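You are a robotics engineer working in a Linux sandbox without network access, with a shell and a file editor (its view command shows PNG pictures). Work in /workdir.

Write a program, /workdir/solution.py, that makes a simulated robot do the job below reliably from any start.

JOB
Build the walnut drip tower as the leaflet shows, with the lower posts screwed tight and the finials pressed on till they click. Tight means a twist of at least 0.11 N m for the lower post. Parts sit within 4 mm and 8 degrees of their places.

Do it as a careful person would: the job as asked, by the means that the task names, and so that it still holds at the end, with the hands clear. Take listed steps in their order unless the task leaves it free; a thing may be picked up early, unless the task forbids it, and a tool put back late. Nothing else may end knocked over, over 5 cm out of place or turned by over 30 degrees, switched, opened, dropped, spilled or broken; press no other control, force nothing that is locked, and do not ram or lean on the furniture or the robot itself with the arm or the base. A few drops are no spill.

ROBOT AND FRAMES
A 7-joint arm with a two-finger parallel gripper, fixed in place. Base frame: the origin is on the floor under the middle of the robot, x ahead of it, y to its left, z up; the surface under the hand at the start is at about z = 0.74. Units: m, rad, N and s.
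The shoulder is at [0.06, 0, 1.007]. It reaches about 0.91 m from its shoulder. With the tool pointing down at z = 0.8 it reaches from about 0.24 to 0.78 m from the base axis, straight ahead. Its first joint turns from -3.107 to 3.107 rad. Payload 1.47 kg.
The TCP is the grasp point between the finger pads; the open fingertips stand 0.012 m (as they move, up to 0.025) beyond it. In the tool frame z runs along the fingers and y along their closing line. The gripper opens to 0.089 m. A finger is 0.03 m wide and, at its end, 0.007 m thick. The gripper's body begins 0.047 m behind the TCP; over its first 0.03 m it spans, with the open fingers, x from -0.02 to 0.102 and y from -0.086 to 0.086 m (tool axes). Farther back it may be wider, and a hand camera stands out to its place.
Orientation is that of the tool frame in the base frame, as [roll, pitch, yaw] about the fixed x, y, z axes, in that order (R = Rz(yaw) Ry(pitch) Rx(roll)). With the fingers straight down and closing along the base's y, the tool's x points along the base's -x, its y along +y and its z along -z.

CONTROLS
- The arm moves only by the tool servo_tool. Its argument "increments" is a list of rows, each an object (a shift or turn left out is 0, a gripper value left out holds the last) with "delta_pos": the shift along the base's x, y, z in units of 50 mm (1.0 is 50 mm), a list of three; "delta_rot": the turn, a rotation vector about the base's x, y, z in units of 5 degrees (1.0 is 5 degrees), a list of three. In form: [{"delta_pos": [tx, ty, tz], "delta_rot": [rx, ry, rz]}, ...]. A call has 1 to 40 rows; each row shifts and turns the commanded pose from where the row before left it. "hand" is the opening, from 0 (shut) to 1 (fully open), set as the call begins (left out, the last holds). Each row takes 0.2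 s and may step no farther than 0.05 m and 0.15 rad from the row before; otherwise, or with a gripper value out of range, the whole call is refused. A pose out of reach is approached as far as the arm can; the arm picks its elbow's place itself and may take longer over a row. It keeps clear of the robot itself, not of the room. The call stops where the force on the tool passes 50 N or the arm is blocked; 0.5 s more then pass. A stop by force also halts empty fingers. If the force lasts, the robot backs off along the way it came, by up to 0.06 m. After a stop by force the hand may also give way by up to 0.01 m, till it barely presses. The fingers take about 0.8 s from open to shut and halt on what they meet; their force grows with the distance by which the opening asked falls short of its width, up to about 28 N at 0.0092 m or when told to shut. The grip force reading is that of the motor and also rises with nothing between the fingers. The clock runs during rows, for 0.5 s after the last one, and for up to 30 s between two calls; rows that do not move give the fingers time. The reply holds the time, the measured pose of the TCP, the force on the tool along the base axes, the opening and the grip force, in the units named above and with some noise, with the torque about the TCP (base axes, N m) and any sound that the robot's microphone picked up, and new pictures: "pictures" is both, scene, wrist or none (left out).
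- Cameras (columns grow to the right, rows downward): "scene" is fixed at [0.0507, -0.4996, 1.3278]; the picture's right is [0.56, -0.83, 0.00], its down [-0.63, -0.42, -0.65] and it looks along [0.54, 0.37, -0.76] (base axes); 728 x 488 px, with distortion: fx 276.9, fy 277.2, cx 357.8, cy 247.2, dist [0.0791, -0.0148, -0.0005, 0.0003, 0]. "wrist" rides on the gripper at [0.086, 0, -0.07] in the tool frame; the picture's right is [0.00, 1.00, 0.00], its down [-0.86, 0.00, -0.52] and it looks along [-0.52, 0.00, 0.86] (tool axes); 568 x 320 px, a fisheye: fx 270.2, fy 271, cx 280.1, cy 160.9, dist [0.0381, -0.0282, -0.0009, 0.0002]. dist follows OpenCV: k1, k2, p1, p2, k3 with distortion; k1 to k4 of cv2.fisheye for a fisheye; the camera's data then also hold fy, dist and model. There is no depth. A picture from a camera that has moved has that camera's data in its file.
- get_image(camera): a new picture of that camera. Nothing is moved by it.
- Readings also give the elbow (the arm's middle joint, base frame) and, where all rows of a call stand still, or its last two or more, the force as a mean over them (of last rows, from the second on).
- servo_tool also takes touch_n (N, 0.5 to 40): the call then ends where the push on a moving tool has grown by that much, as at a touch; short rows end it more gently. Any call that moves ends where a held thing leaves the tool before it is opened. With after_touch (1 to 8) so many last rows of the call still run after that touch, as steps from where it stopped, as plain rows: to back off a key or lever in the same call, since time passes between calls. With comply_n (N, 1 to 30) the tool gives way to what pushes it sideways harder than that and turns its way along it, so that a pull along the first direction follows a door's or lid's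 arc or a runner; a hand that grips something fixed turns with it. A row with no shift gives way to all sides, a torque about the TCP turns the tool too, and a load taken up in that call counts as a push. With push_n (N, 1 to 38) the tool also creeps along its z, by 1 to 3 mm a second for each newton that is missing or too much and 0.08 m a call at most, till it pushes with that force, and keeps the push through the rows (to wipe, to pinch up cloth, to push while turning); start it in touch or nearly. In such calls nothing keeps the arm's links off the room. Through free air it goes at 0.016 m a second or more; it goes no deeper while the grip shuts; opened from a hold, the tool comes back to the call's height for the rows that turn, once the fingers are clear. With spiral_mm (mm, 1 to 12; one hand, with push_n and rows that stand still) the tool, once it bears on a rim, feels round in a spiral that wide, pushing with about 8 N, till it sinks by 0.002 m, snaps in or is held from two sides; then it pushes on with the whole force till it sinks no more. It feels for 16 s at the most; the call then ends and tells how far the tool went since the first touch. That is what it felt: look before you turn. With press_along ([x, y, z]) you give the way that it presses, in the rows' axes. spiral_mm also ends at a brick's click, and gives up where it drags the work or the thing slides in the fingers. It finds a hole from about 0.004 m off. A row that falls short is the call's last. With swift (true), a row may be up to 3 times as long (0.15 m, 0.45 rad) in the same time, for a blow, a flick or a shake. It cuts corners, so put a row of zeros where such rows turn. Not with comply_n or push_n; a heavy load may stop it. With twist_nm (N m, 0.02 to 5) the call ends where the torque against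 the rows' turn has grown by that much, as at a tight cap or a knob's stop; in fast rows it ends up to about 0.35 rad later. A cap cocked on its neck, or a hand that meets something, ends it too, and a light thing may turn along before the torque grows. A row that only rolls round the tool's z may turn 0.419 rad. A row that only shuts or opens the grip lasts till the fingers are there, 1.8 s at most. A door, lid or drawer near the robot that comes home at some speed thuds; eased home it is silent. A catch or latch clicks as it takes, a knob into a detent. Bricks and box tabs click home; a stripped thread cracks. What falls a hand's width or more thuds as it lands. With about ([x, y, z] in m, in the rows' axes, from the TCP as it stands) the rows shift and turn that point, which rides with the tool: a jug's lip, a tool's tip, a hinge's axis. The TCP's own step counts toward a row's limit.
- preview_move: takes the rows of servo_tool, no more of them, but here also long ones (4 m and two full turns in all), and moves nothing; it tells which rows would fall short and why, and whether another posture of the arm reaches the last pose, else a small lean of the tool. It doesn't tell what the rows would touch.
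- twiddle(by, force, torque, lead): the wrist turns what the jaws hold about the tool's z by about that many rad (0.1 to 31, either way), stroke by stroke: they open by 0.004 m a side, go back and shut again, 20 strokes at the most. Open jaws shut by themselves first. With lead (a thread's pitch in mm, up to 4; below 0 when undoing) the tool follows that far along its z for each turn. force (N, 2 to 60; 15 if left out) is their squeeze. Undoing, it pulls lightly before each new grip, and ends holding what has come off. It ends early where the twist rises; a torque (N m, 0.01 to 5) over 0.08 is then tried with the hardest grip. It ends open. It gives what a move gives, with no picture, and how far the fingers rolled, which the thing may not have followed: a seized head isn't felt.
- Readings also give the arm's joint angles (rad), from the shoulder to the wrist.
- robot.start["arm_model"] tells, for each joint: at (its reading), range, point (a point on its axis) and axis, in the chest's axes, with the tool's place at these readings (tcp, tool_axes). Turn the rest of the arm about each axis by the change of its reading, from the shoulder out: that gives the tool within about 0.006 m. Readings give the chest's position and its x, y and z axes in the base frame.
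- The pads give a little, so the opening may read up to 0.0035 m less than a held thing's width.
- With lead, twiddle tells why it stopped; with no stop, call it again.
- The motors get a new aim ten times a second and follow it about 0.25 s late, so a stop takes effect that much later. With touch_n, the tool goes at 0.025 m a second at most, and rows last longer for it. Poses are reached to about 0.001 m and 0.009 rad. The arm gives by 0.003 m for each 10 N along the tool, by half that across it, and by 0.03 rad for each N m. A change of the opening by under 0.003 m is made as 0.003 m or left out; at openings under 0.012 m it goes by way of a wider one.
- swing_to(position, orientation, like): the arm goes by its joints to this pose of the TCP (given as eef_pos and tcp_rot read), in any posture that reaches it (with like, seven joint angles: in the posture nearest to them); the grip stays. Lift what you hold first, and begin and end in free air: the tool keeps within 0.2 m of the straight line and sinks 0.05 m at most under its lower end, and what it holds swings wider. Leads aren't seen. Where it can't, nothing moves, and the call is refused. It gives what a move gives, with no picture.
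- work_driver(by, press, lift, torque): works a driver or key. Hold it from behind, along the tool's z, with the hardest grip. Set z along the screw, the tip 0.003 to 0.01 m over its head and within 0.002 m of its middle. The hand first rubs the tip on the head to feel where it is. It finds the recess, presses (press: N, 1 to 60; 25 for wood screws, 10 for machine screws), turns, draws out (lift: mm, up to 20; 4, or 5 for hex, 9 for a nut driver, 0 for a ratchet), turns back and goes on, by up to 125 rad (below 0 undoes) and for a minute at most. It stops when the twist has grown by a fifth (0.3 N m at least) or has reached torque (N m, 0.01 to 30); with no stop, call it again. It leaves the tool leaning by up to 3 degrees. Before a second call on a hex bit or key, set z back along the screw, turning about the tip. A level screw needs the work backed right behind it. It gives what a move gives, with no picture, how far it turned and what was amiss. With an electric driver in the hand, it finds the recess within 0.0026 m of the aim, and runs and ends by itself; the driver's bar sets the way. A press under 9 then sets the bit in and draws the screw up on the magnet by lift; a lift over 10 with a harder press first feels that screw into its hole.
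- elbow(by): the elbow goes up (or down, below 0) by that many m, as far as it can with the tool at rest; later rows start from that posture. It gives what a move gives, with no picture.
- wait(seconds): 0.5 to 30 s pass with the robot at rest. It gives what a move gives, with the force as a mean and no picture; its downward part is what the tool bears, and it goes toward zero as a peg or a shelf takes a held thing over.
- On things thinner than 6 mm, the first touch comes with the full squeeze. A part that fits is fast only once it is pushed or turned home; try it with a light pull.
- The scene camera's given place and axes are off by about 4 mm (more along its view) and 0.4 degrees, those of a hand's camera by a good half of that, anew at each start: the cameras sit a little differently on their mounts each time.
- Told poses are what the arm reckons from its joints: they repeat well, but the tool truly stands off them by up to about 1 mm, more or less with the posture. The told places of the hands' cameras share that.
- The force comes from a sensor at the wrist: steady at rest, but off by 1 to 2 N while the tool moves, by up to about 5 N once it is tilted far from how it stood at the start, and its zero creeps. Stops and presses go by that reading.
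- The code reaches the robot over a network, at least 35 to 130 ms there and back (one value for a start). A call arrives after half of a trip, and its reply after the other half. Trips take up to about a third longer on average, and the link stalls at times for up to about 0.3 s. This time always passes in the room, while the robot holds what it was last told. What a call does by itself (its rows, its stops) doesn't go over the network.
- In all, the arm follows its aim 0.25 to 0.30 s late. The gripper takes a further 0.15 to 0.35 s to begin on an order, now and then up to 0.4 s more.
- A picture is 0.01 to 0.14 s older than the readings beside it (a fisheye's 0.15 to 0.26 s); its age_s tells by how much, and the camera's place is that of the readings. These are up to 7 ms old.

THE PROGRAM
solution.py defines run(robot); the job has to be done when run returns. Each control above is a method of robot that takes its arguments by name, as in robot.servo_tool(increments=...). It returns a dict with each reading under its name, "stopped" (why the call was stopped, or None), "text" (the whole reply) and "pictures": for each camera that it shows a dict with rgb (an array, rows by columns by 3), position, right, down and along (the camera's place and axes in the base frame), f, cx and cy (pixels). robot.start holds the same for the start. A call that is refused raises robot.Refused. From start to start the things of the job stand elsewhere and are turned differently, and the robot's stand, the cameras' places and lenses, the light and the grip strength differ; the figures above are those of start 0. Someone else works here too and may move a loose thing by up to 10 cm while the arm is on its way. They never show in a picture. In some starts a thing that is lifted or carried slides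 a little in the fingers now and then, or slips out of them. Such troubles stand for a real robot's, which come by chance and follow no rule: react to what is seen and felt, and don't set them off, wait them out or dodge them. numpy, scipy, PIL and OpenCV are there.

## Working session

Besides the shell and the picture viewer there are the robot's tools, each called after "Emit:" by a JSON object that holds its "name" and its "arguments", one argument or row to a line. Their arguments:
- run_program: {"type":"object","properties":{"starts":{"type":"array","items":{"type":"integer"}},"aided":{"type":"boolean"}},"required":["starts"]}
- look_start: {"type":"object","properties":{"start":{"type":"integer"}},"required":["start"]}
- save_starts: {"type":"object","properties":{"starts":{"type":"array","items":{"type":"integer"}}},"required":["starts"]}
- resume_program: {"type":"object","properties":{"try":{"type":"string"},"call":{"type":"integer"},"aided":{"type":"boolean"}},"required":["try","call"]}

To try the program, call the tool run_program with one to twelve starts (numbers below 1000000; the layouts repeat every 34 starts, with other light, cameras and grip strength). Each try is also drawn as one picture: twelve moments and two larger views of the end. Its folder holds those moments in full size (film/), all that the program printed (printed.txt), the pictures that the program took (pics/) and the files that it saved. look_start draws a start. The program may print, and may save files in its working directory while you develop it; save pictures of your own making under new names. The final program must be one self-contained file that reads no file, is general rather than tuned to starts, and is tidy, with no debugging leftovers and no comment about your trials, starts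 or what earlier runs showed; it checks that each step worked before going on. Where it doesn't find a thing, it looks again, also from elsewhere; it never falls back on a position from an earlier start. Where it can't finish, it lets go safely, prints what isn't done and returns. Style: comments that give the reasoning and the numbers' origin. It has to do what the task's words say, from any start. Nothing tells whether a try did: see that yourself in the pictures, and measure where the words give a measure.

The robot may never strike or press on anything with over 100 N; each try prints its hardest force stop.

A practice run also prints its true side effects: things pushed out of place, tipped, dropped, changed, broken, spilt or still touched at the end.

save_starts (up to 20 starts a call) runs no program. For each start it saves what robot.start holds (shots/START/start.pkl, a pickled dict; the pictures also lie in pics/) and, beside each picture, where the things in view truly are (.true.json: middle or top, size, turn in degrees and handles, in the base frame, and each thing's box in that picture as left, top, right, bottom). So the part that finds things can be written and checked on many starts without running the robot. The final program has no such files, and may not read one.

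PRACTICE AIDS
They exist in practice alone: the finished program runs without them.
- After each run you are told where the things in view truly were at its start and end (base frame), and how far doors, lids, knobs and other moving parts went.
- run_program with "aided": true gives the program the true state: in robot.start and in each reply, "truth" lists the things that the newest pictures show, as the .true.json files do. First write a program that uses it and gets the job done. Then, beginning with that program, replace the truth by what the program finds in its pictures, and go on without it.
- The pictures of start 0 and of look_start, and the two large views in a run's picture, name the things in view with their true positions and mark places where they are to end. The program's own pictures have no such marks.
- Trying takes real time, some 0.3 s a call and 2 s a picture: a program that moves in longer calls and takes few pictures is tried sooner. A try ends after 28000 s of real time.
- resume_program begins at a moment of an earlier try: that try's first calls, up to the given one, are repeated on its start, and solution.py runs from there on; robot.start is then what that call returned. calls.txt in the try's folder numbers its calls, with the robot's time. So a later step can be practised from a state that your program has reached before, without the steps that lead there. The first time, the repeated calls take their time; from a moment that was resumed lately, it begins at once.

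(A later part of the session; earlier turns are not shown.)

```bash
cd /workdir && cat src/10_geom.py src/30_arm.py
```

```text
from collections import namedtuple
from contextlib import suppress
from itertools import product

import cv2
import numpy as np
from scipy import ndimage
from scipy.sparse.csgraph import dijkstra
from scipy.spatial.transform import Rotation

MM = 0.001
DEG = np.pi / 180
UP = np.array([0.0, 0.0, 1.0])


# ---------------------------------------------------------------- geometry

def unit(v):
    v = np.asarray(v, float)
    return v / (np.linalg.norm(v, axis=-1, keepdims=True) + 1e-12)


def cross(a, b):
    return np.array([a[1] * b[2] - a[2] * b[1], a[2] * b[0] - a[0] * b[2], a[0] * b[1] - a[1] * b[0]])


def turn(vector):
    """The rotation matrix of a rotation vector."""
    return Rotation.from_rotvec(np.asarray(vector, float)).as_matrix()


def turn_between(old, new):
    """The rotation vector that carries one orientation into another."""
    return Rotation.from_matrix(new @ old.T).as_rotvec()


def heading(angle):
    return np.array([np.cos(angle), np.sin(angle), 0.0])


def bearing(v):
    return np.arctan2(v[1], v[0])


def wrap(angle):
    return (angle + np.pi) % (2 * np.pi) - np.pi


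def angle_between(a, b):
    return np.arccos(np.clip(unit(a) @ unit(b), -1, 1))


class Pose:
    """A place and an orientation."""

    def __init__(self, p, R=None):
        self.p = np.array(p, float)
        self.R = np.eye(3) if R is None else np.array(R, float)

    def __matmul__(self, other):
        return Pose(self.p + self.R @ other.p, self.R @ other.R)

    def inverse(self):
        back = np.linalg.inv(self.R)    # unlike the transpose, this doesn't let rounding errors grow
        return Pose(-back @ self.p, back)

    def apply(self, points):
        return np.asarray(points, float) @ self.R.T + self.p

    def local(self, points):
        return (np.asarray(points, float) - self.p) @ self.R

    def shifted(self, shift):
        return Pose(self.p + shift, self.R)

    def raised(self, height):
        return self.shifted(UP * height)

    def nudged(self, six):
        """Shifted and turned about its own origin, along the outer axes."""
        return Pose(self.p + six[:3], turn(six[3:]) @ self.R)

    @property
    def axis(self):
        return self.R[:, 2]

    @property
    def tilt(self):
        return angle_between(self.axis, UP)

    @property
    def yaw(self):
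        return bearing(self.R[:, 0])


# ----------------------------------------------------------- hand and arm

TABLE = 0.74
SHOULDER = np.array([0.06, 0.0, 1.007])
FULL_OPENING = 0.089
FLIP = np.diag([1.0, -1.0, -1.0])
# The hand camera in the tool frame; its columns are right, down and along.
LENS = Pose([0.086, 0, -0.07], [[0, -0.8556, -0.5176], [1, 0, 0], [0, -0.5176, 0.8556]])
LENS_TILT = 31.2 * DEG


def hand_pose(p, yaw, lean=0.0, roll=0.0):
    """The hand pointing down, its camera on the side yaw; a lean lifts the camera."""
    return Pose(p, Rotation.from_euler("ZYX", [yaw, -lean, roll]).as_matrix() @ FLIP)


def hand_angles(pose):
    yaw, pitch, roll = Rotation.from_matrix(pose.R @ FLIP).as_euler("ZYX")
    return yaw, -pitch, roll


def outward(p):
    return bearing(p - SHOULDER)


def tip_depth(width):
    """How far the fingertips stand beyond the TCP: they swing on 55 mm links."""
    return np.sqrt(0.055 ** 2 - (width / 2 - 0.009) ** 2) - 0.030


def hand_balls(width):
    """The hand as balls (x, y, z, radius) in the tool frame; the fingertips come first."""
    tip, pad = tip_depth(width), width / 2
    # Along their edges the points are so close that a tray's rim can't pass between them.
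    edges = [(x, 0) for x in np.linspace(-0.015, 0.015, 9)] + list(product((-0.015, 0.015), np.arange(4, 21, 4) * MM))
    balls = [(x, side * (pad + y), tip - z, 0.0) for side in (-1, 1)
             for x, z in edges + [(0, 0.007), (0, 0.014)] for y in (0, 0.007 + z / 6)]
    for side in (-1, 1):
        for x in (-0.01, 0, 0.01):
            balls += [(x, side * (pad + 0.006), tip - 0.025, 0.006), (x, side * (pad + 0.009), tip - 0.039, 0.009)]
        balls += [(0, side * (pad + 0.016), tip - 0.058, 0.016), (0, side * (pad + 0.028), tip - 0.08, 0.015)]
    balls += [(0, y, -0.07, 0.024) for y in (-0.032, -0.011, 0.011, 0.032)]
    balls += [(0, y, z, 0.036) for y in (-0.02, 0.02) for z in (-0.095, -0.13)]
    balls += [(0, 0, z, 0.044) for z in (-0.17, -0.21, -0.25)]
    balls += [(-0.043, 0, -0.088, 0.024), (-0.043, 0, -0.113, 0.024)]          # sensor box
    balls += [(0.05, 0, -0.115, 0.012), (0.07, 0, -0.10, 0.012), (0.093, 0, -0.081, 0.025)]  # camera
    return np.array(balls)


def postures(poses):
    """For each pose: the joint angles with the elbow up, the arm's spare reach, and balls along its links.

    Link lengths are those of robot.start["arm_model"]. The wrist lies 0.247 m
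    behind the TCP and 0.076 m to the side, in the plane of forearm and tool.
    """
    def dot(a, b):
        return (a * b).sum(1)

    def link(slope):
        return out * np.sin(slope)[:, None] + UP * np.cos(slope)[:, None]

    upper, fore = np.hypot(0.0525, 0.293), np.hypot(0.0775, 0.3425)
    p, x, z = np.array([(pose.p - SHOULDER, pose.R[:, 0], pose.axis) for pose in poses]).swapaxes(0, 1)
    forearm = unit(p * [1, 1, 0])
    for _ in range(8):
        side = unit(forearm - dot(forearm, z)[:, None] * z)
        wrist = p - 0.247 * z - 0.076 * side
        out, span = unit(wrist * [1, 1, 0]), np.linalg.norm(wrist, axis=1)
        slope, d = np.arccos(wrist[:, 2] / span), np.clip(span, 0.06, upper + fore)
        first = slope - np.arccos(np.minimum(1, (upper ** 2 + d * d - fore ** 2) / (2 * upper * d)))
        second = slope + np.arccos(np.minimum(1, (fore ** 2 + d * d - upper ** 2) / (2 * fore * d))) + 0.2225
        before, forearm = forearm, link(second)
    normal, hinge = np.cross(UP, out), np.cross(side, z)
    q = np.array([bearing(out.T), first - 0.1773, 0 * first, second - first + 0.1773,
                  np.arctan2(dot(np.cross(normal, hinge), forearm), dot(normal, hinge)),
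                  np.arccos(np.clip(dot(forearm, z), -1, 1)), np.arctan2(dot(np.cross(side, x), z), dot(side, x))])
    # Keep off the joints' limits and the straight wrist, where the arm has to whirl.
    usable = ((q[3] < 3.08) & (abs(q[4]) < 1.9) & (q[5] > 0.3) & (q[5] < 2.9) & (abs(q[6]) < 2.9)
              & (dot(before, forearm) > np.cos(0.05)))
    elbow = upper * link(first)
    links = SHOULDER + np.concatenate([np.linspace(0 * elbow, elbow, 5, axis=1), np.linspace(elbow, wrist, 7, axis=1)], 1)
    return Postures(q.T, np.where(usable, upper + fore - span, -1.0), np.dstack([links, np.full(links.shape[:2], 0.07)]))


Postures = namedtuple("Postures", "angles spare links")


def to_polar(pose):
    """Bearing, distance and height from the shoulder's axis, and the hand's angles to that bearing."""
    yaw, lean, roll = hand_angles(pose)
    v = pose.p - SHOULDER
    return np.array([bearing(v), np.hypot(*v[:2]), pose.p[2], wrap(yaw - bearing(v)), lean, roll])


def from_polar(c):
    p = SHOULDER * [1, 1, 0] + heading(c[0]) * c[1] + UP * c[2]
    return hand_pose(p, c[0] + c[3], c[4], c[5])


def polar_span(a, b):
    """The length of the way between two polar poses, and the hand's turn on it."""
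    d = b - a
    return (np.linalg.norm([d[0] * max(a[1], b[1]), d[1], d[2]]),
            np.linalg.norm([d[0] + d[3], d[4], d[5]]) + abs(d[5]) / 2)


def arc(start, end, step, swing=0.14):
    """Poses from start to end that go round the shoulder and never wind the wrist past its stop."""
    a, b = to_polar(start), to_polar(end)
    count = int(np.ceil(max(*np.divide(polar_span(a, b), (step, swing)), 1e-6)))
    return [from_polar(a + (b - a) * k / count) for k in range(1, count + 1)]


def backed(hand, distance):
    return hand.shifted(-hand.axis * distance)


def detours(end):
    """Places by which to leave or reach a pose: higher, nearer the robot, with the hand as it is or straight."""
    c = to_polar(end)
    heights = [c[2] + 0.025, c[2] + 0.06] + [z for z in (0.94, 1.01, 1.08, 1.15, 1.22, 1.3) if z > c[2] + 0.08]
    radii = [c[1]] + [r for r in (c[1] - 0.04, 0.55, 0.45, 0.32) if r < c[1] - 0.03]
    attitudes = [c[3:]] + [[0, lean, 0] for lean in (0, 0.5) if np.linalg.norm(c[3:] - [0, lean, 0]) > 0.45]
    return ([backed(end, 0.04), backed(end, 0.08)]
            + [from_polar([c[0], r, z, *angles]) for z, r, angles in product(heights, radii, attitudes)])


def line(start, end, step):
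    shift, swing = end.p - start.p, turn_between(start.R, end.R)
    count = int(np.ceil(max(np.linalg.norm(shift) / step, np.linalg.norm(swing) / 0.14, 1e-6)))
    return [start.nudged(np.r_[shift, swing] * k / count) for k in range(1, count + 1)]


class Trouble(Exception):
    """A step did not go as it should."""


class Room:
    """What the arm has to keep clear of."""

    def __init__(self):
        self.fixtures, self.loose, self.tower = [], [], []

    @property
    def things(self):
        return self.fixtures + self.loose + self.tower

    def gaps(self, poses, balls, ignore=()):
        """For each pose, how near the arm and the hand's balls come to anything, up to 5 cm; -1 out of reach."""
        arm = postures(poses)
        centres = np.hstack([[pose.apply(balls[:, :3]) for pose in poses], arm.links[..., :3]])
        radii = np.hstack([np.tile(balls[:, 3], (len(poses), 1)), arm.links[..., 3]])
        gaps = np.minimum(0.05, centres[..., 2] - radii - TABLE)
        low, high = centres.min((0, 1)) - 0.12, centres.max((0, 1)) + 0.12
        for thing in self.things:
            middle, bound = thing.middle, thing.shape.bound
            if thing not in ignore and (low < middle + bound).all() and (high > middle - bound).all():
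                near = ((centres - middle) ** 2).sum(-1) < (bound + radii + 0.05) ** 2
                gaps[near] = np.minimum(gaps[near], thing.distance(centres[near]) - radii[near])
        return np.where(arm.spare > 0.001, gaps.min(1), -1.0)

    def gap(self, poses, balls, ignore=()):
        return self.gaps(poses, balls, ignore).min()

    def route(self, start, goal, balls, ignore=()):
        """The legs of a short, free way, or None. Legs are checked only once the shortest way leads over them."""
        ends = np.array([start.p, goal.p])
        tight = np.maximum(self.gaps([start, goal], balls, ignore), -0.004)

        def toll(poses):
            """A way may be as tight as its ends are there; farther on it needs 8 mm, and should have 3 cm."""
            gaps = self.gaps(poses, balls, ignore)
            away = np.linalg.norm(np.array([pose.p for pose in poses])[:, None] - ends, axis=2)
            needed = np.minimum(0.008, (np.minimum(0.7 * tight, tight - MM) + 0.15 * away).min(1))
            wanted = np.minimum(0.03, (tight + 0.3 * away).min(1))
            return np.inf if (gaps < needed).any() else 25 * max(0, (wanted - gaps).max())

        if toll(arc(start, goal, 0.012, 0.07)) == 0:
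            return [(start, goal)]
        stops = [start, goal] + [pose for end in (start, goal) for pose in detours(end) if toll([pose]) < 0.4]
        polar = [to_polar(stop) for stop in stops]
        costs = np.array([[np.dot(polar_span(a, b), (1, 0.08)) + 0.02 for a in polar] for b in polar])
        checked = set()
        while len(checked) < 2500:
            lengths, before = dijkstra(costs, indices=0, return_predecessors=True)
            if np.isinf(lengths[1]):
                break
            way = [1]
            while way[0]:
                way.insert(0, before[way[0]])
            legs = [leg for leg in zip(way, way[1:]) if leg not in checked]
            if not legs:
                return [(stops[a], stops[b]) for a, b in zip(way, way[1:])]
            for a, b in legs:
                checked |= {(a, b), (b, a)}
                # Most legs that fail do so grossly, which a coarse look shows sooner.
                extra = toll(arc(stops[a], stops[b], 0.06, 0.4))
                costs[a, b] = costs[b, a] = costs[a, b] + (extra if np.isinf(extra) else toll(arc(stops[a], stops[b], 0.012, 0.07)))
        return None


class Arm:
    """The robot's controls, in terms of poses.

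    Rows move the commanded pose, and the joints settle up to 0.6 mm off it, now
    to this side, now to that. So aim, the estimate of that pose, follows the
    readings only slowly; going by each reading would double the scatter.
    """

    def __init__(self, robot):
        self.robot, self.heard = robot, ""
        self.read(robot.start)

    def read(self, reply, aim=None):
        self.reply = reply
        self.pose = Pose(reply["eef_pos"], Rotation.from_euler("xyz", reply["tcp_rot"]).as_matrix())
        self.width = reply["gripper_width"]
        self.force = np.array(reply.get("mean force", reply["wrist_force"]))
        self.stopped = reply["stopped"]
        self.heard += "".join(row for row in reply["text"].splitlines() if row.startswith("heard"))
        self.aim = self.pose
        if aim and not self.stopped:
            miss = np.r_[self.pose.p - aim.p, turn_between(aim.R, self.pose.R)]
            if np.linalg.norm(miss[:3]) < 2.5 * MM and np.linalg.norm(miss[3:]) < 0.02:
                self.aim = aim.nudged(0.3 * miss)

    def follow(self, poses, rest=0, width=None, look=False, **options):
        """Go through poses, one row each, then rest for some rows. True if nothing stopped the arm."""
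        poses = list(poses)
        poses += [poses[-1] if poses else self.aim] * rest
        if width is not None:
            options["hand"] = float(np.clip(width / FULL_OPENING, 0, 1))
        while poses:
            part, poses = poses[:40], poses[40:]
            rows = [{} if new is old else {"delta_pos": ((new.p - old.p) / 0.05).tolist(),
                                           "delta_rot": (turn_between(old.R, new.R) / (5 * DEG)).tolist()}
                    for old, new in zip([self.aim] + part, part)]
            if look and not poses:
                options["pictures"] = "wrist"
            self.read(self.robot.servo_tool(increments=rows, **options), part[-1])
            if self.stopped:
                return False
            if poses:
                poses[:1] = line(self.aim, poses[0], 0.048)
        return True

    def straight(self, goal, step=0.02, **options):
        return self.follow(line(self.aim, goal, step), **options)

    def shift(self, by, step=0.02, **options):
        return self.straight(self.aim.shifted(by), step, **options)

    def grip(self, width, **options):
        self.follow([], rest=1, width=width, **options)

    def unwind(self, pose):
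        """Go to a pose by the joints, into the posture with which the ways are planned."""
        orientation = Rotation.from_matrix(pose.R).as_euler("xyz")
        with suppress(self.robot.Refused):
            self.read(self.robot.swing_to(position=pose.p.tolist(), orientation=orientation.tolist(),
                                          like=postures([pose]).angles[0].tolist()))

    def lift_elbow(self):
        """Long moves let the elbow drift sideways, and the ways are planned with it on top."""
        if np.linalg.norm(self.reply["elbow"] - postures([self.pose]).links[0, 4, :3]) > 0.06:
            self.read(self.robot.elbow(by=0.15))
```

```bash
cd /workdir && cat src/20_shapes.py src/50_find.py
```

```text
# ------------------------------------------------------------------ shapes
# Sizes are in mm, measured on the parts. A shape's origin is the middle of its
# foot when it stands as in the leaflet.

def circle(radius, height, x=0.0, spacing=4 * MM, start=0.0, end=2 * np.pi):
    """Points on a level circle or an arc of it, and their tangents."""
    count = int(round(np.clip(2 * np.pi * radius / spacing, 12, 0.18 / spacing) * (end - start) / (2 * np.pi)))
    a = start + (np.arange(count) + 0.5) * (end - start) / max(count, 1)
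    c, s = np.cos(a), np.sin(a)
    return np.array([x + radius * c, radius * s, 0 * a + height]).T, np.array([-s, c, 0 * a]).T


def segment(start, end, spacing=4 * MM):
    """Points on a straight edge, and their tangents."""
    run = np.subtract(end, start)
    count = int(np.clip(round(np.linalg.norm(run) / spacing), 1, 30))
    return start + (np.arange(count)[:, None] + 0.5) / count * run, np.tile(unit(run), (count, 1))


def joined(edges):
    return tuple(np.vstack(column) for column in zip(*edges))


def from_box(beyond):
    """The signed distance from a box, given how far points lie beyond its faces."""
    return np.linalg.norm(np.maximum(beyond, 0), axis=-1) + np.minimum(beyond.max(-1), 0)


def inner_points(shape):
    """Points inside the material: from any side, they show the part's colour."""
    box = np.random.default_rng(0).uniform(-1, 1, (4000, 3)) * [shape.radius, shape.radius, shape.height / 2]
    points = box + shape.middle
    return points[shape.distance(points) < -0.7 * MM][:150]


class Turned:
    """A part with an axis of revolution.

    outside and bore run upward as (radius, height); rims are the circles that
    show as edges in a picture.
    """
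    round = True
    CELL = 0.5 * MM
    PAD = 20 * MM

    def __init__(self, name, outside, bore, rims, colour):
        self.name, self.colour = name, colour
        self.outside = np.array(outside) * MM
        self.rims = np.array(rims) * MM
        self.radius, self.height = self.outside.max(0)
        self.middle = UP * self.height / 2
        self.bound = np.hypot(self.radius, self.height / 2)
        self.edges = {spacing: joined([circle(*rim, 0, spacing) for rim in self.rims]) for spacing in (2 * MM, 4 * MM)}
        profile = np.vstack([[0, 0], self.outside, [0, self.height]])
        self.corners, self.runs = profile[:-1], np.diff(profile, axis=0)
        # Convex corners that are no rims show only where they make the silhouette.
        self.bulges = [k for k in range(1, len(self.runs)) if np.linalg.det(self.runs[k - 1:k + 1]) > 0
                       and abs(self.rims - self.corners[k]).max(1).min() > 1.2 * MM]
        r = np.arange(0, self.radius + self.PAD, self.CELL)[:, None]
        z = np.arange(-self.PAD, self.height + self.PAD, self.CELL) + self.CELL / 2
        solid = r < np.interp(z, *self.outside.T[::-1], left=0, right=0)
        if bore:
            solid &= r >= np.interp(z, *np.array(bore).T[::-1] * MM, left=0, right=0)
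        edt = ndimage.distance_transform_edt
        self.field = np.where(solid, 0.5 - edt(solid), edt(~solid) - 0.5) * self.CELL
        heights = np.union1d(self.outside[:, 1], np.arange(0, self.height, 12 * MM))
        rings = [(np.interp(h, *self.outside.T[::-1]), h) for h in heights]
        self.skin = joined([circle(*ring) for ring in rings + list(self.outside)])[0][::2]
        self.core = inner_points(self)

    def distance(self, points):
        """Signed distance of points (own frame) from the material."""
        r, z = np.hypot(points[..., 0], points[..., 1]), points[..., 2] + self.PAD
        i = np.minimum(r / self.CELL + 0.5, self.field.shape[0] - 1).astype(int)
        j = np.clip(z / self.CELL, 0, self.field.shape[1] - 1).astype(int)
        beyond = np.hypot(np.maximum(r - self.radius, 0),
                          np.maximum(abs(points[..., 2] - self.height / 2) - self.height / 2, 0))
        return np.where(beyond > self.PAD, beyond, self.field[i, j])

    def contour(self, eye):
        """The rims, and the lines where the surface turns away from the eye."""
        spacing = (2 if np.linalg.norm(eye - self.middle) < 0.2 else 4) * MM
        (r, z), (dr, dz), toward = self.corners.T, self.runs.T, bearing(eye)
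        facing = np.arccos(np.clip((r * dz + dr * (eye[2] - z)) / (np.hypot(*eye[:2]) * dz + 1e-12), -1, 1))
        edges = [self.edges[spacing]]
        for side in (-1, 1):
            for k in np.flatnonzero((dz > 2 * MM) & (abs(np.cos(facing)) < 0.95)):
                out = heading(toward + side * facing[k])
                start = out * r[k] + UP * z[k]
                edges.append(segment(start, start + out * dr[k] + UP * dz[k], spacing))
            edges += [circle(r[k], z[k], 0, spacing, *sorted(toward + side * facing[k - 1:k + 1])) for k in self.bulges]
        return joined(edges)

    def depth_below(self, axis):
        """How far the part reaches below its origin when its axis points this way."""
        return max(self.outside @ [np.hypot(*axis[:2]), -axis[2]])


class Board:
    """A flat, oblong part; rims are circles on it as (radius, height, x)."""
    round = False

    def __init__(self, name, size, rims, colour, hole=0.0, inset=0.0):
        self.name, self.colour, self.hole = name, colour, hole * MM
        self.half = np.array(size) * MM / 2
        self.height = size[2] * MM
        self.radius = np.hypot(*self.half[:2])
        self.middle = UP * self.height / 2
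        self.bound = np.linalg.norm(self.half)
        self.rims = np.array(rims).reshape(-1, 3) * MM
        x, y, z = *(self.half[:2] - inset * MM), self.height - inset * MM
        corners = np.array([(x, y, z), (-x, y, z), (-x, -y, z), (x, -y, z)])
        sides = [segment(a, b) for a, b in zip(corners, np.roll(corners, 1, 0))]
        self.edges = joined(sides + [circle(*rim) for rim in self.rims])
        top = joined(sides)[0][::2]
        self.skin = np.vstack([top, top * [1, 1, 0]])
        self.core = inner_points(self)

    def distance(self, points):
        box = from_box(abs(points - self.middle) - self.half)
        return np.maximum(box, self.hole - np.hypot(points[..., 0], points[..., 1])) if self.hole else box

    def contour(self, eye):
        return self.edges

    def depth_below(self, axis):
        return 0.0


class Tray(Board):
    """A shallow tray: a floor within a thin rim with round corners."""
    FLOOR = 6 * MM
    RIM = 2.7 * MM
    CORNER = 12 * MM

    def beyond(self, points):
        """How far points lie outside the rim, seen from above."""
        q = abs(points[..., :2]) - self.half[:2] + self.CORNER
        return from_box(q) - self.CORNER

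    def distance(self, points):
        beyond, z = self.beyond(points), points[..., 2]
        return np.minimum(from_box(np.stack([abs(beyond + self.RIM / 2) - self.RIM / 2, z - self.height], -1)),
                          from_box(np.stack([beyond, z - self.FLOOR], -1)))

    def contour(self, eye):
        points, tangents = self.edges
        straight = (abs(points[:, :2]) < self.half[:2] - self.CORNER).any(1)
        points, tangents = points[straight], tangents[straight]
        return joined([(points, tangents), (points + self.RIM * np.cross(tangents, UP), tangents)])


POST_X = 72 * MM        # studs and shelf holes lie this far from the middle

BASE = Board("base", (190, 120, 18), [(44.7, 20.5, 0), (42.1, 20.5, 0)], "wood", inset=0.4)
TRAY = Tray("tray", (270, 329.4, 16.5), [], "tray")
SHELF = Board("shelf", (184, 58, 10), [(22, 10, 0), (5.5, 10, 72), (5.5, 10, -72)], "wood", hole=22)
LOWER_POST = Turned("lower post", [(9.9, 0), (9.9, 122), (4.9, 122), (4.9, 156), (3.5, 157.5)], [],
                    [(10, 121.8), (5, 155.8), (3.5, 157.7)], "wood brass")
UPPER_POST = Turned("upper post", [(9.8, 0), (9.9, 128), (4.9, 128), (4.9, 147), (3.5, 148.5)], [],
                    [(10, 128.2), (4.9, 129), (5, 147), (3.5, 148.7)], "dark brass")
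CARAFE = Turned("carafe", [(38, 0), (38.5, 3), (40.2, 30), (40.5, 52), (24.6, 78), (24.6, 100.5)],
                [(36.5, 4), (38.5, 52), (22.6, 78), (22.6, 100.5)], [(38.5, 3), (24.3, 100.5), (22.5, 100.3)], "glass")
COVER = Turned("carafe cover", [(20, 0), (20, 8), (27, 8), (27, 15)], [(8, 0), (8, 15)],
               [(27, 9), (27, 15), (8, 15)], "dark")
RING = Turned("seat ring", [(21.7, 0), (21.7, 8.5), (27, 8.5), (27, 16)], [(18.5, 0), (18.5, 16)],
              [(27, 9.3), (27, 15.8), (18.4, 15.7), (18.6, 1.2)], "white")
BREW_GLASS = Turned("brew glass", [(3, 0), (3, 10), (17.3, 12), (17.3, 19), (27.8, 25.5), (27.8, 94.5)],
                    [(15, 22), (25.6, 28), (25.6, 94.5)], [(27.3, 25.2), (28, 94.5), (25.6, 94.5)], "glass")
FILTER = Turned("stone filter", [(23.2, 0), (24, 4.5), (2.4, 4.5), (2.4, 45), (6, 45), (6, 57), (4.5, 58.5)], [],
                [(23.8, 4.4), (20.6, 6), (6, 57), (4.4, 58.5)], "white stone")
DISH = Turned("shower dish", [(24.5, 0), (24.5, 6), (29.3, 6), (29.3, 16.2)],
              [(23, 2), (23, 7), (28, 8), (28, 16.2)], [(29.3, 6.4), (29.3, 16.3)], "copper glint")
FINIAL = Turned("finial", [(10.2, 0), (10.2, 13.6), (9.5, 17), (6.7, 21.4)], [(5, 0), (5, 18)],
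                [(10.2, 0.2), (5, 0), (6.7, 21.3)], "brass glint")
VALVE = Turned("drip valve", [(2.7, 0), (2.7, 8), (5, 8), (5, 27), (17.5, 27), (17.5, 40), (24, 40), (24, 48.2)],
               [(15.5, 30), (15.5, 48.2)], [(24, 48.2), (15.6, 47.2)], "brass glint")
WATER_GLASS = Turned("water glass", [(12.8, 0), (12.8, 14), (28.4, 25.5), (29.5, 96)],
                     [(11.5, 16), (27, 27), (27.7, 96)], [(28.5, 26), (29.7, 96), (27.7, 96)], "glass")
LID = Turned("lid", [(27, 0), (27, 7), (30.6, 7), (30.6, 10.5), (28.6, 12.5), (9, 13), (9, 25.8), (6.9, 28)], [],
             [(30.6, 10.5), (8.9, 13.1), (9, 25.8), (6.9, 28)], "wood")
HOLDERS = [Turned("holder", [(radius, 0), (radius, height)], [(radius - 3.5, 0), (radius - 3.5, height)],
                  [(radius, 0), (radius, height), (radius - 3.5, height)], "holder")
           for radius, height in ((22.5, 22), (23, 39), (18, 10))]
# What the posts and the shelves rest in or on, on their trays.
COLLAR = Turned("collar", [(14, 0), (14, 12)], [(11, 0), (11, 12)], [(14, 12)], None)
RIBS = Board("ribs", (96, 44, 7), [], None)
BASE.hub = Turned("brass ring", [(42, 17), (42, 20.5)], [], BASE.rims[:, :2] / MM, "wood")
SHELF.hub = Turned("shelf hole", [(29, 6.5), (29, 10)], [(22, 6.5), (22, 10)], [(22, 10)], "wood")


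class Thing:
    """A shape at a place in the room; rating tells how well pictures bear that out, from 0 to 1."""

    def __init__(self, shape, pose, rating=0.0):
        self.shape, self.pose, self.rating = shape, pose, rating

    @property
    def middle(self):
        return self.pose.apply(self.shape.middle)

    def distance(self, points):
        return self.shape.distance(self.pose.local(points))


# ------------------------------------------------------------ finding parts

class Chart:
    """The table from above: for each cell and colour, the share of the pictures that show it there."""
    CELL = 3 * MM
    CORNER = np.array([-0.25, -0.9, TABLE + 0.008])

    def __init__(self, views):
        x, y = np.mgrid[0:1.4:self.CELL, 0:1.9:self.CELL]
        self.points = self.CORNER + np.stack([x, y, 0 * x], -1)
        seen, votes = np.zeros(x.shape), {tint: np.zeros(x.shape, np.float32) for tint in TINTS}
        for view in views:
            uv = view.project(self.points)
            weight = view.shows(uv) * unit(view.told.p - self.points)[..., 2] ** 2
            seen += weight
            colours = view.colours(uv)
            for tint in TINTS:
                votes[tint] += weight * tinted(colours, tint)
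        self.seen = seen > 0.1
        for tint in TINTS:
            votes[tint] *= self.seen / (seen + 1e-6)
        self.share = votes

    def disc(self, diameter):
        return cv2.getStructuringElement(cv2.MORPH_ELLIPSE, (int(diameter / self.CELL) | 1,) * 2)

    def patches(self, mask, least_width):
        """The outlines of a mask's patches, largest first."""
        mask = cv2.morphologyEx(mask.astype(np.uint8), cv2.MORPH_OPEN, self.disc(least_width))
        outlines = cv2.findContours(mask, cv2.RETR_EXTERNAL, cv2.CHAIN_APPROX_SIMPLE)[0]
        return sorted(outlines, key=cv2.contourArea, reverse=True)

    def table_top(self):
        """The space over the table, which is the rectangle round the green patches."""
        green = [patch for patch in self.patches(self.share["table"] > 0.6, 0.04)
                 if cv2.contourArea(patch) * self.CELL ** 2 > 0.008]
        if not green:
            raise Trouble("the table is nowhere to be seen")
        pose, size = self.rectangle(np.vstack(green))
        return Thing(Board("table", [*size / MM, 400], [], None), pose.raised(-0.1))

    def rectangle(self, patch):
        """The pose of the rectangle round a patch, with y along its length, and its size."""
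        (y, x), (along_y, along_x), angle = cv2.minAreaRect(patch)
        yaw = (90 * (along_x > along_y) - angle) * DEG
        return (Pose([*self.CORNER[:2] + self.CELL * np.array([x, y]), TABLE], turn(UP * yaw)),
                np.sort([along_x, along_y]) * self.CELL)

    def trays(self, table):
        patches = self.patches((self.share["tray"] > 0.4) & (table.distance(self.points) < 0), 0.009)
        return [Thing(TRAY, pose) for pose, size in map(self.rectangle, patches)
                if abs(size - 2 * TRAY.half[:2]).max() < 0.06]

    def clutter(self, table, known):
        """Boxes, square to the table, round whatever else takes up a hand's width of it."""
        other = (table.distance(self.points) < 0) & self.seen & (self.share["table"] < 0.1)
        for thing in known:
            other[other] = thing.distance(self.points[other]) > 0.012
        boxes = []
        for patch in self.patches(other, 0.07):
            corners = table.pose.local(self.points[patch[:, 0, 1], patch[:, 0, 0]])[:, :2]
            middle = table.pose.apply([*(corners.min(0) + corners.max(0)) / 2, 0])
            if np.ptp(corners, axis=0).min() > 0.095:
                boxes.append(Thing(Board("bin", [*np.ptp(corners, axis=0) / MM, 100], [], None),
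                                   Pose([*middle[:2], TABLE], table.pose.R)))
        return boxes

    def spots(self, tint, table):
        """Places, one tile apart, near which a part of this colour may be."""
        area = table.distance(self.points) < 0
        if tint != "glass":
            area = area & (sum(self.share[name] for name in tint.split()) > 0.35)
        step = int(TILE / self.CELL)
        near = cv2.dilate((area & self.seen).astype(np.uint8), np.ones((step + 4, step + 4), np.uint8))
        return self.points[::step, ::step][near[::step, ::step] > 0]


TILE = 0.045
OFFSETS = np.array([(x, y, 0) for x in np.arange(-0.024, 0.025, 0.002) for y in np.arange(-0.024, 0.025, 0.002)])


def resting(shape, tilt, yaw, spot):
    """The shape with its middle over a spot and its lowest point on it."""
    R = turn(UP * yaw) @ turn([0, tilt, 0])
    return Thing(shape, Pose(spot - R @ shape.middle * [1, 1, 0] + UP * shape.depth_below(R[:, 2]), R))


def gleam_share(thing, views, others):
    """How much of a glass's mouth shows as a line that is brighter than both its sides."""
    points, tangents = circle(thing.shape.outside[-1, 0] - 1 * MM, thing.shape.height)
    points, tangents, hits, count = thing.pose.apply(points), tangents @ thing.pose.R.T, 0, 10
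    for view in views:
        uv = view.project(points)
        along = unit(view.project(points + 1e-4 * tangents) - uv)
        line, *sides = (sum(view.at(view.tone, uv + k * along + side * along[:, ::-1] * [1, -1]).mean(-1)
                            for k in (-1.5, 0, 1.5)) / 3 for side in (0, -2.5, 2.5))
        shown = view.shows(uv) & ~hidden(points, view.told.p, others)
        hits, count = hits + (shown & (line > np.maximum(*sides) + 0.5)).sum(), count + shown.sum()
    return hits / count


def colour_share(thing, views, others=()):
    """How much of the thing shows in its own colour."""
    points, hits, count = thing.pose.apply(thing.shape.core), 0, 1
    for view in views:
        uv = view.project(points)
        shown = view.shows(uv) & ~hidden(points, view.told.p, others)
        hits, count = hits + (tinted(view.colours(uv), thing.shape.colour) & shown).sum(), count + shown.sum()
    return hits / count


def settle(thing, views, others=(), shift=0.004, lean=0.03):
    """Fit a thing that is roughly placed, and rate the result by its edges and its colour."""
    near = best_views(views, thing.middle, 4)
    if not near:
        return Thing(thing.shape, thing.pose)
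    (thing,), support = fit([thing], near, [shift] * 3 + [lean, lean, max(lean, 0.03)], others)
    if tint_of(thing) == "any":
        return Thing(thing.shape, thing.pose, support * min(1.0, gleam_share(thing, near, others) / 0.55))
    return Thing(thing.shape, thing.pose, support * min(1.0, colour_share(thing, near, others) / 0.9) ** 2)


def search(shape, views, spots, tilts, others, possible, keep):
    """The best possible fits of a shape that rests near one of the spots at one of the tilts, each with its rating."""
    guesses = []
    for spot in spots:
        near = best_views(views, spot + UP * min(shape.radius, shape.height / 2), 3)
        for tilt in tilts:
            if not shape.round:
                # A board's round middle is found first, then the way it is turned.
                score = match(Thing(shape.hub, Pose(spot)), near, OFFSETS)
                if score.max() > 0.08:
                    turned = [resting(shape, 0, yaw, spot + OFFSETS[score.argmax()])
                              for yaw in np.arange(0, np.pi, 3 * DEG)]
                    guesses += [(match(thing, near, OFFSETS[:1] * 0)[0], thing) for thing in turned]
                continue
            for yaw in np.arange(0, 2 * np.pi, 15 * DEG) if np.sin(tilt) > 0.01 else [0]:
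                thing = resting(shape, tilt, yaw, spot)
                score = match(thing, near, OFFSETS)
                guesses.append((score.max(), Thing(shape, thing.pose.shifted(OFFSETS[score.argmax()]))))
    found, tried = [], []
    for _, guess in sorted(guesses, key=lambda guess: -guess[0]):
        if len(tried) < keep and possible(guess) and not any(
                np.linalg.norm(guess.middle - old.middle) < 0.012 and angle_between(guess.pose.axis, old.pose.axis) < 0.4
                for old in tried):
            tried.append(guess)
            found.append(settle(guess, views, others, lean=0.03 if np.sin(guess.pose.tilt) < 0.01 else 0.15))
    return sorted(filter(possible, found), key=lambda thing: -thing.rating)


def measure_hold(view, held):
    """How a part sits in the fingers: as expected, or else slid and swung between the pads.

    Poses are in the tool frame. Returns the pose, whether the part has slid, and how well it fits.
    """
    hand, shape = view.hand, held.shape
    pinch = hand @ Pose([0, 0, tip_depth(view.width) - 0.005])
    expected = Thing(shape, hand @ held.pose)
    (kept,), support = fit([expected], [view], [0.0007, 0.0006, 0.0005, 0.005, 0.008, 0.005], pivot=pinch)
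    across = hand.R[:, 1]
    down = unit(across * across[2] - UP)
    steps = np.arange(-4, 4.1, 0.5) * MM
    offsets = np.array([down * d + cross(down, across) * s for d in steps for s in steps[3:-3]])
    guesses = []
    for slide, swing in product((0, 0.008, 0.016, 0.024), np.arange(-24, 25, 2) * DEG):
        pose = (pinch.nudged(np.r_[down * slide, across * swing]) @ pinch.inverse()) @ expected.pose
        # Of poses that look alike, the one that asks for the least sideways creep and swing is the likeliest.
        score = match(Thing(shape, pose), [view], offsets) * (1 - 30 * abs(offsets @ cross(down, across)) - 0.25 * abs(swing))
        guesses.append((score.max(), Thing(shape, pose.shifted(offsets[score.argmax()]))))
    fits = [fit([guess], [view], [0.001, 0.0006, 0.002, 0.005, 0.03, 0.005], pivot=pinch)
            for _, guess in sorted(guesses, key=lambda guess: -guess[0])[:4]]
    (moved,), better = max(fits, key=lambda result: result[1])
    # One picture hardly tells a shift along its line of sight, so sideways creep needs clear proof.
    motion = moved.pose @ expected.pose.inverse()
    creep = abs((motion.apply(pinch.p) - pinch.p) @ cross(down, across))
    ends = np.array([0 * UP, shape.height * UP])
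    slid = (better > support + 0.01 + 30 * creep
            and np.linalg.norm(moved.pose.apply(ends) - kept.pose.apply(ends), axis=1).max() > 1.5 * MM)
    return hand.inverse() @ (moved if slid else kept).pose, slid, max(support, better)
```

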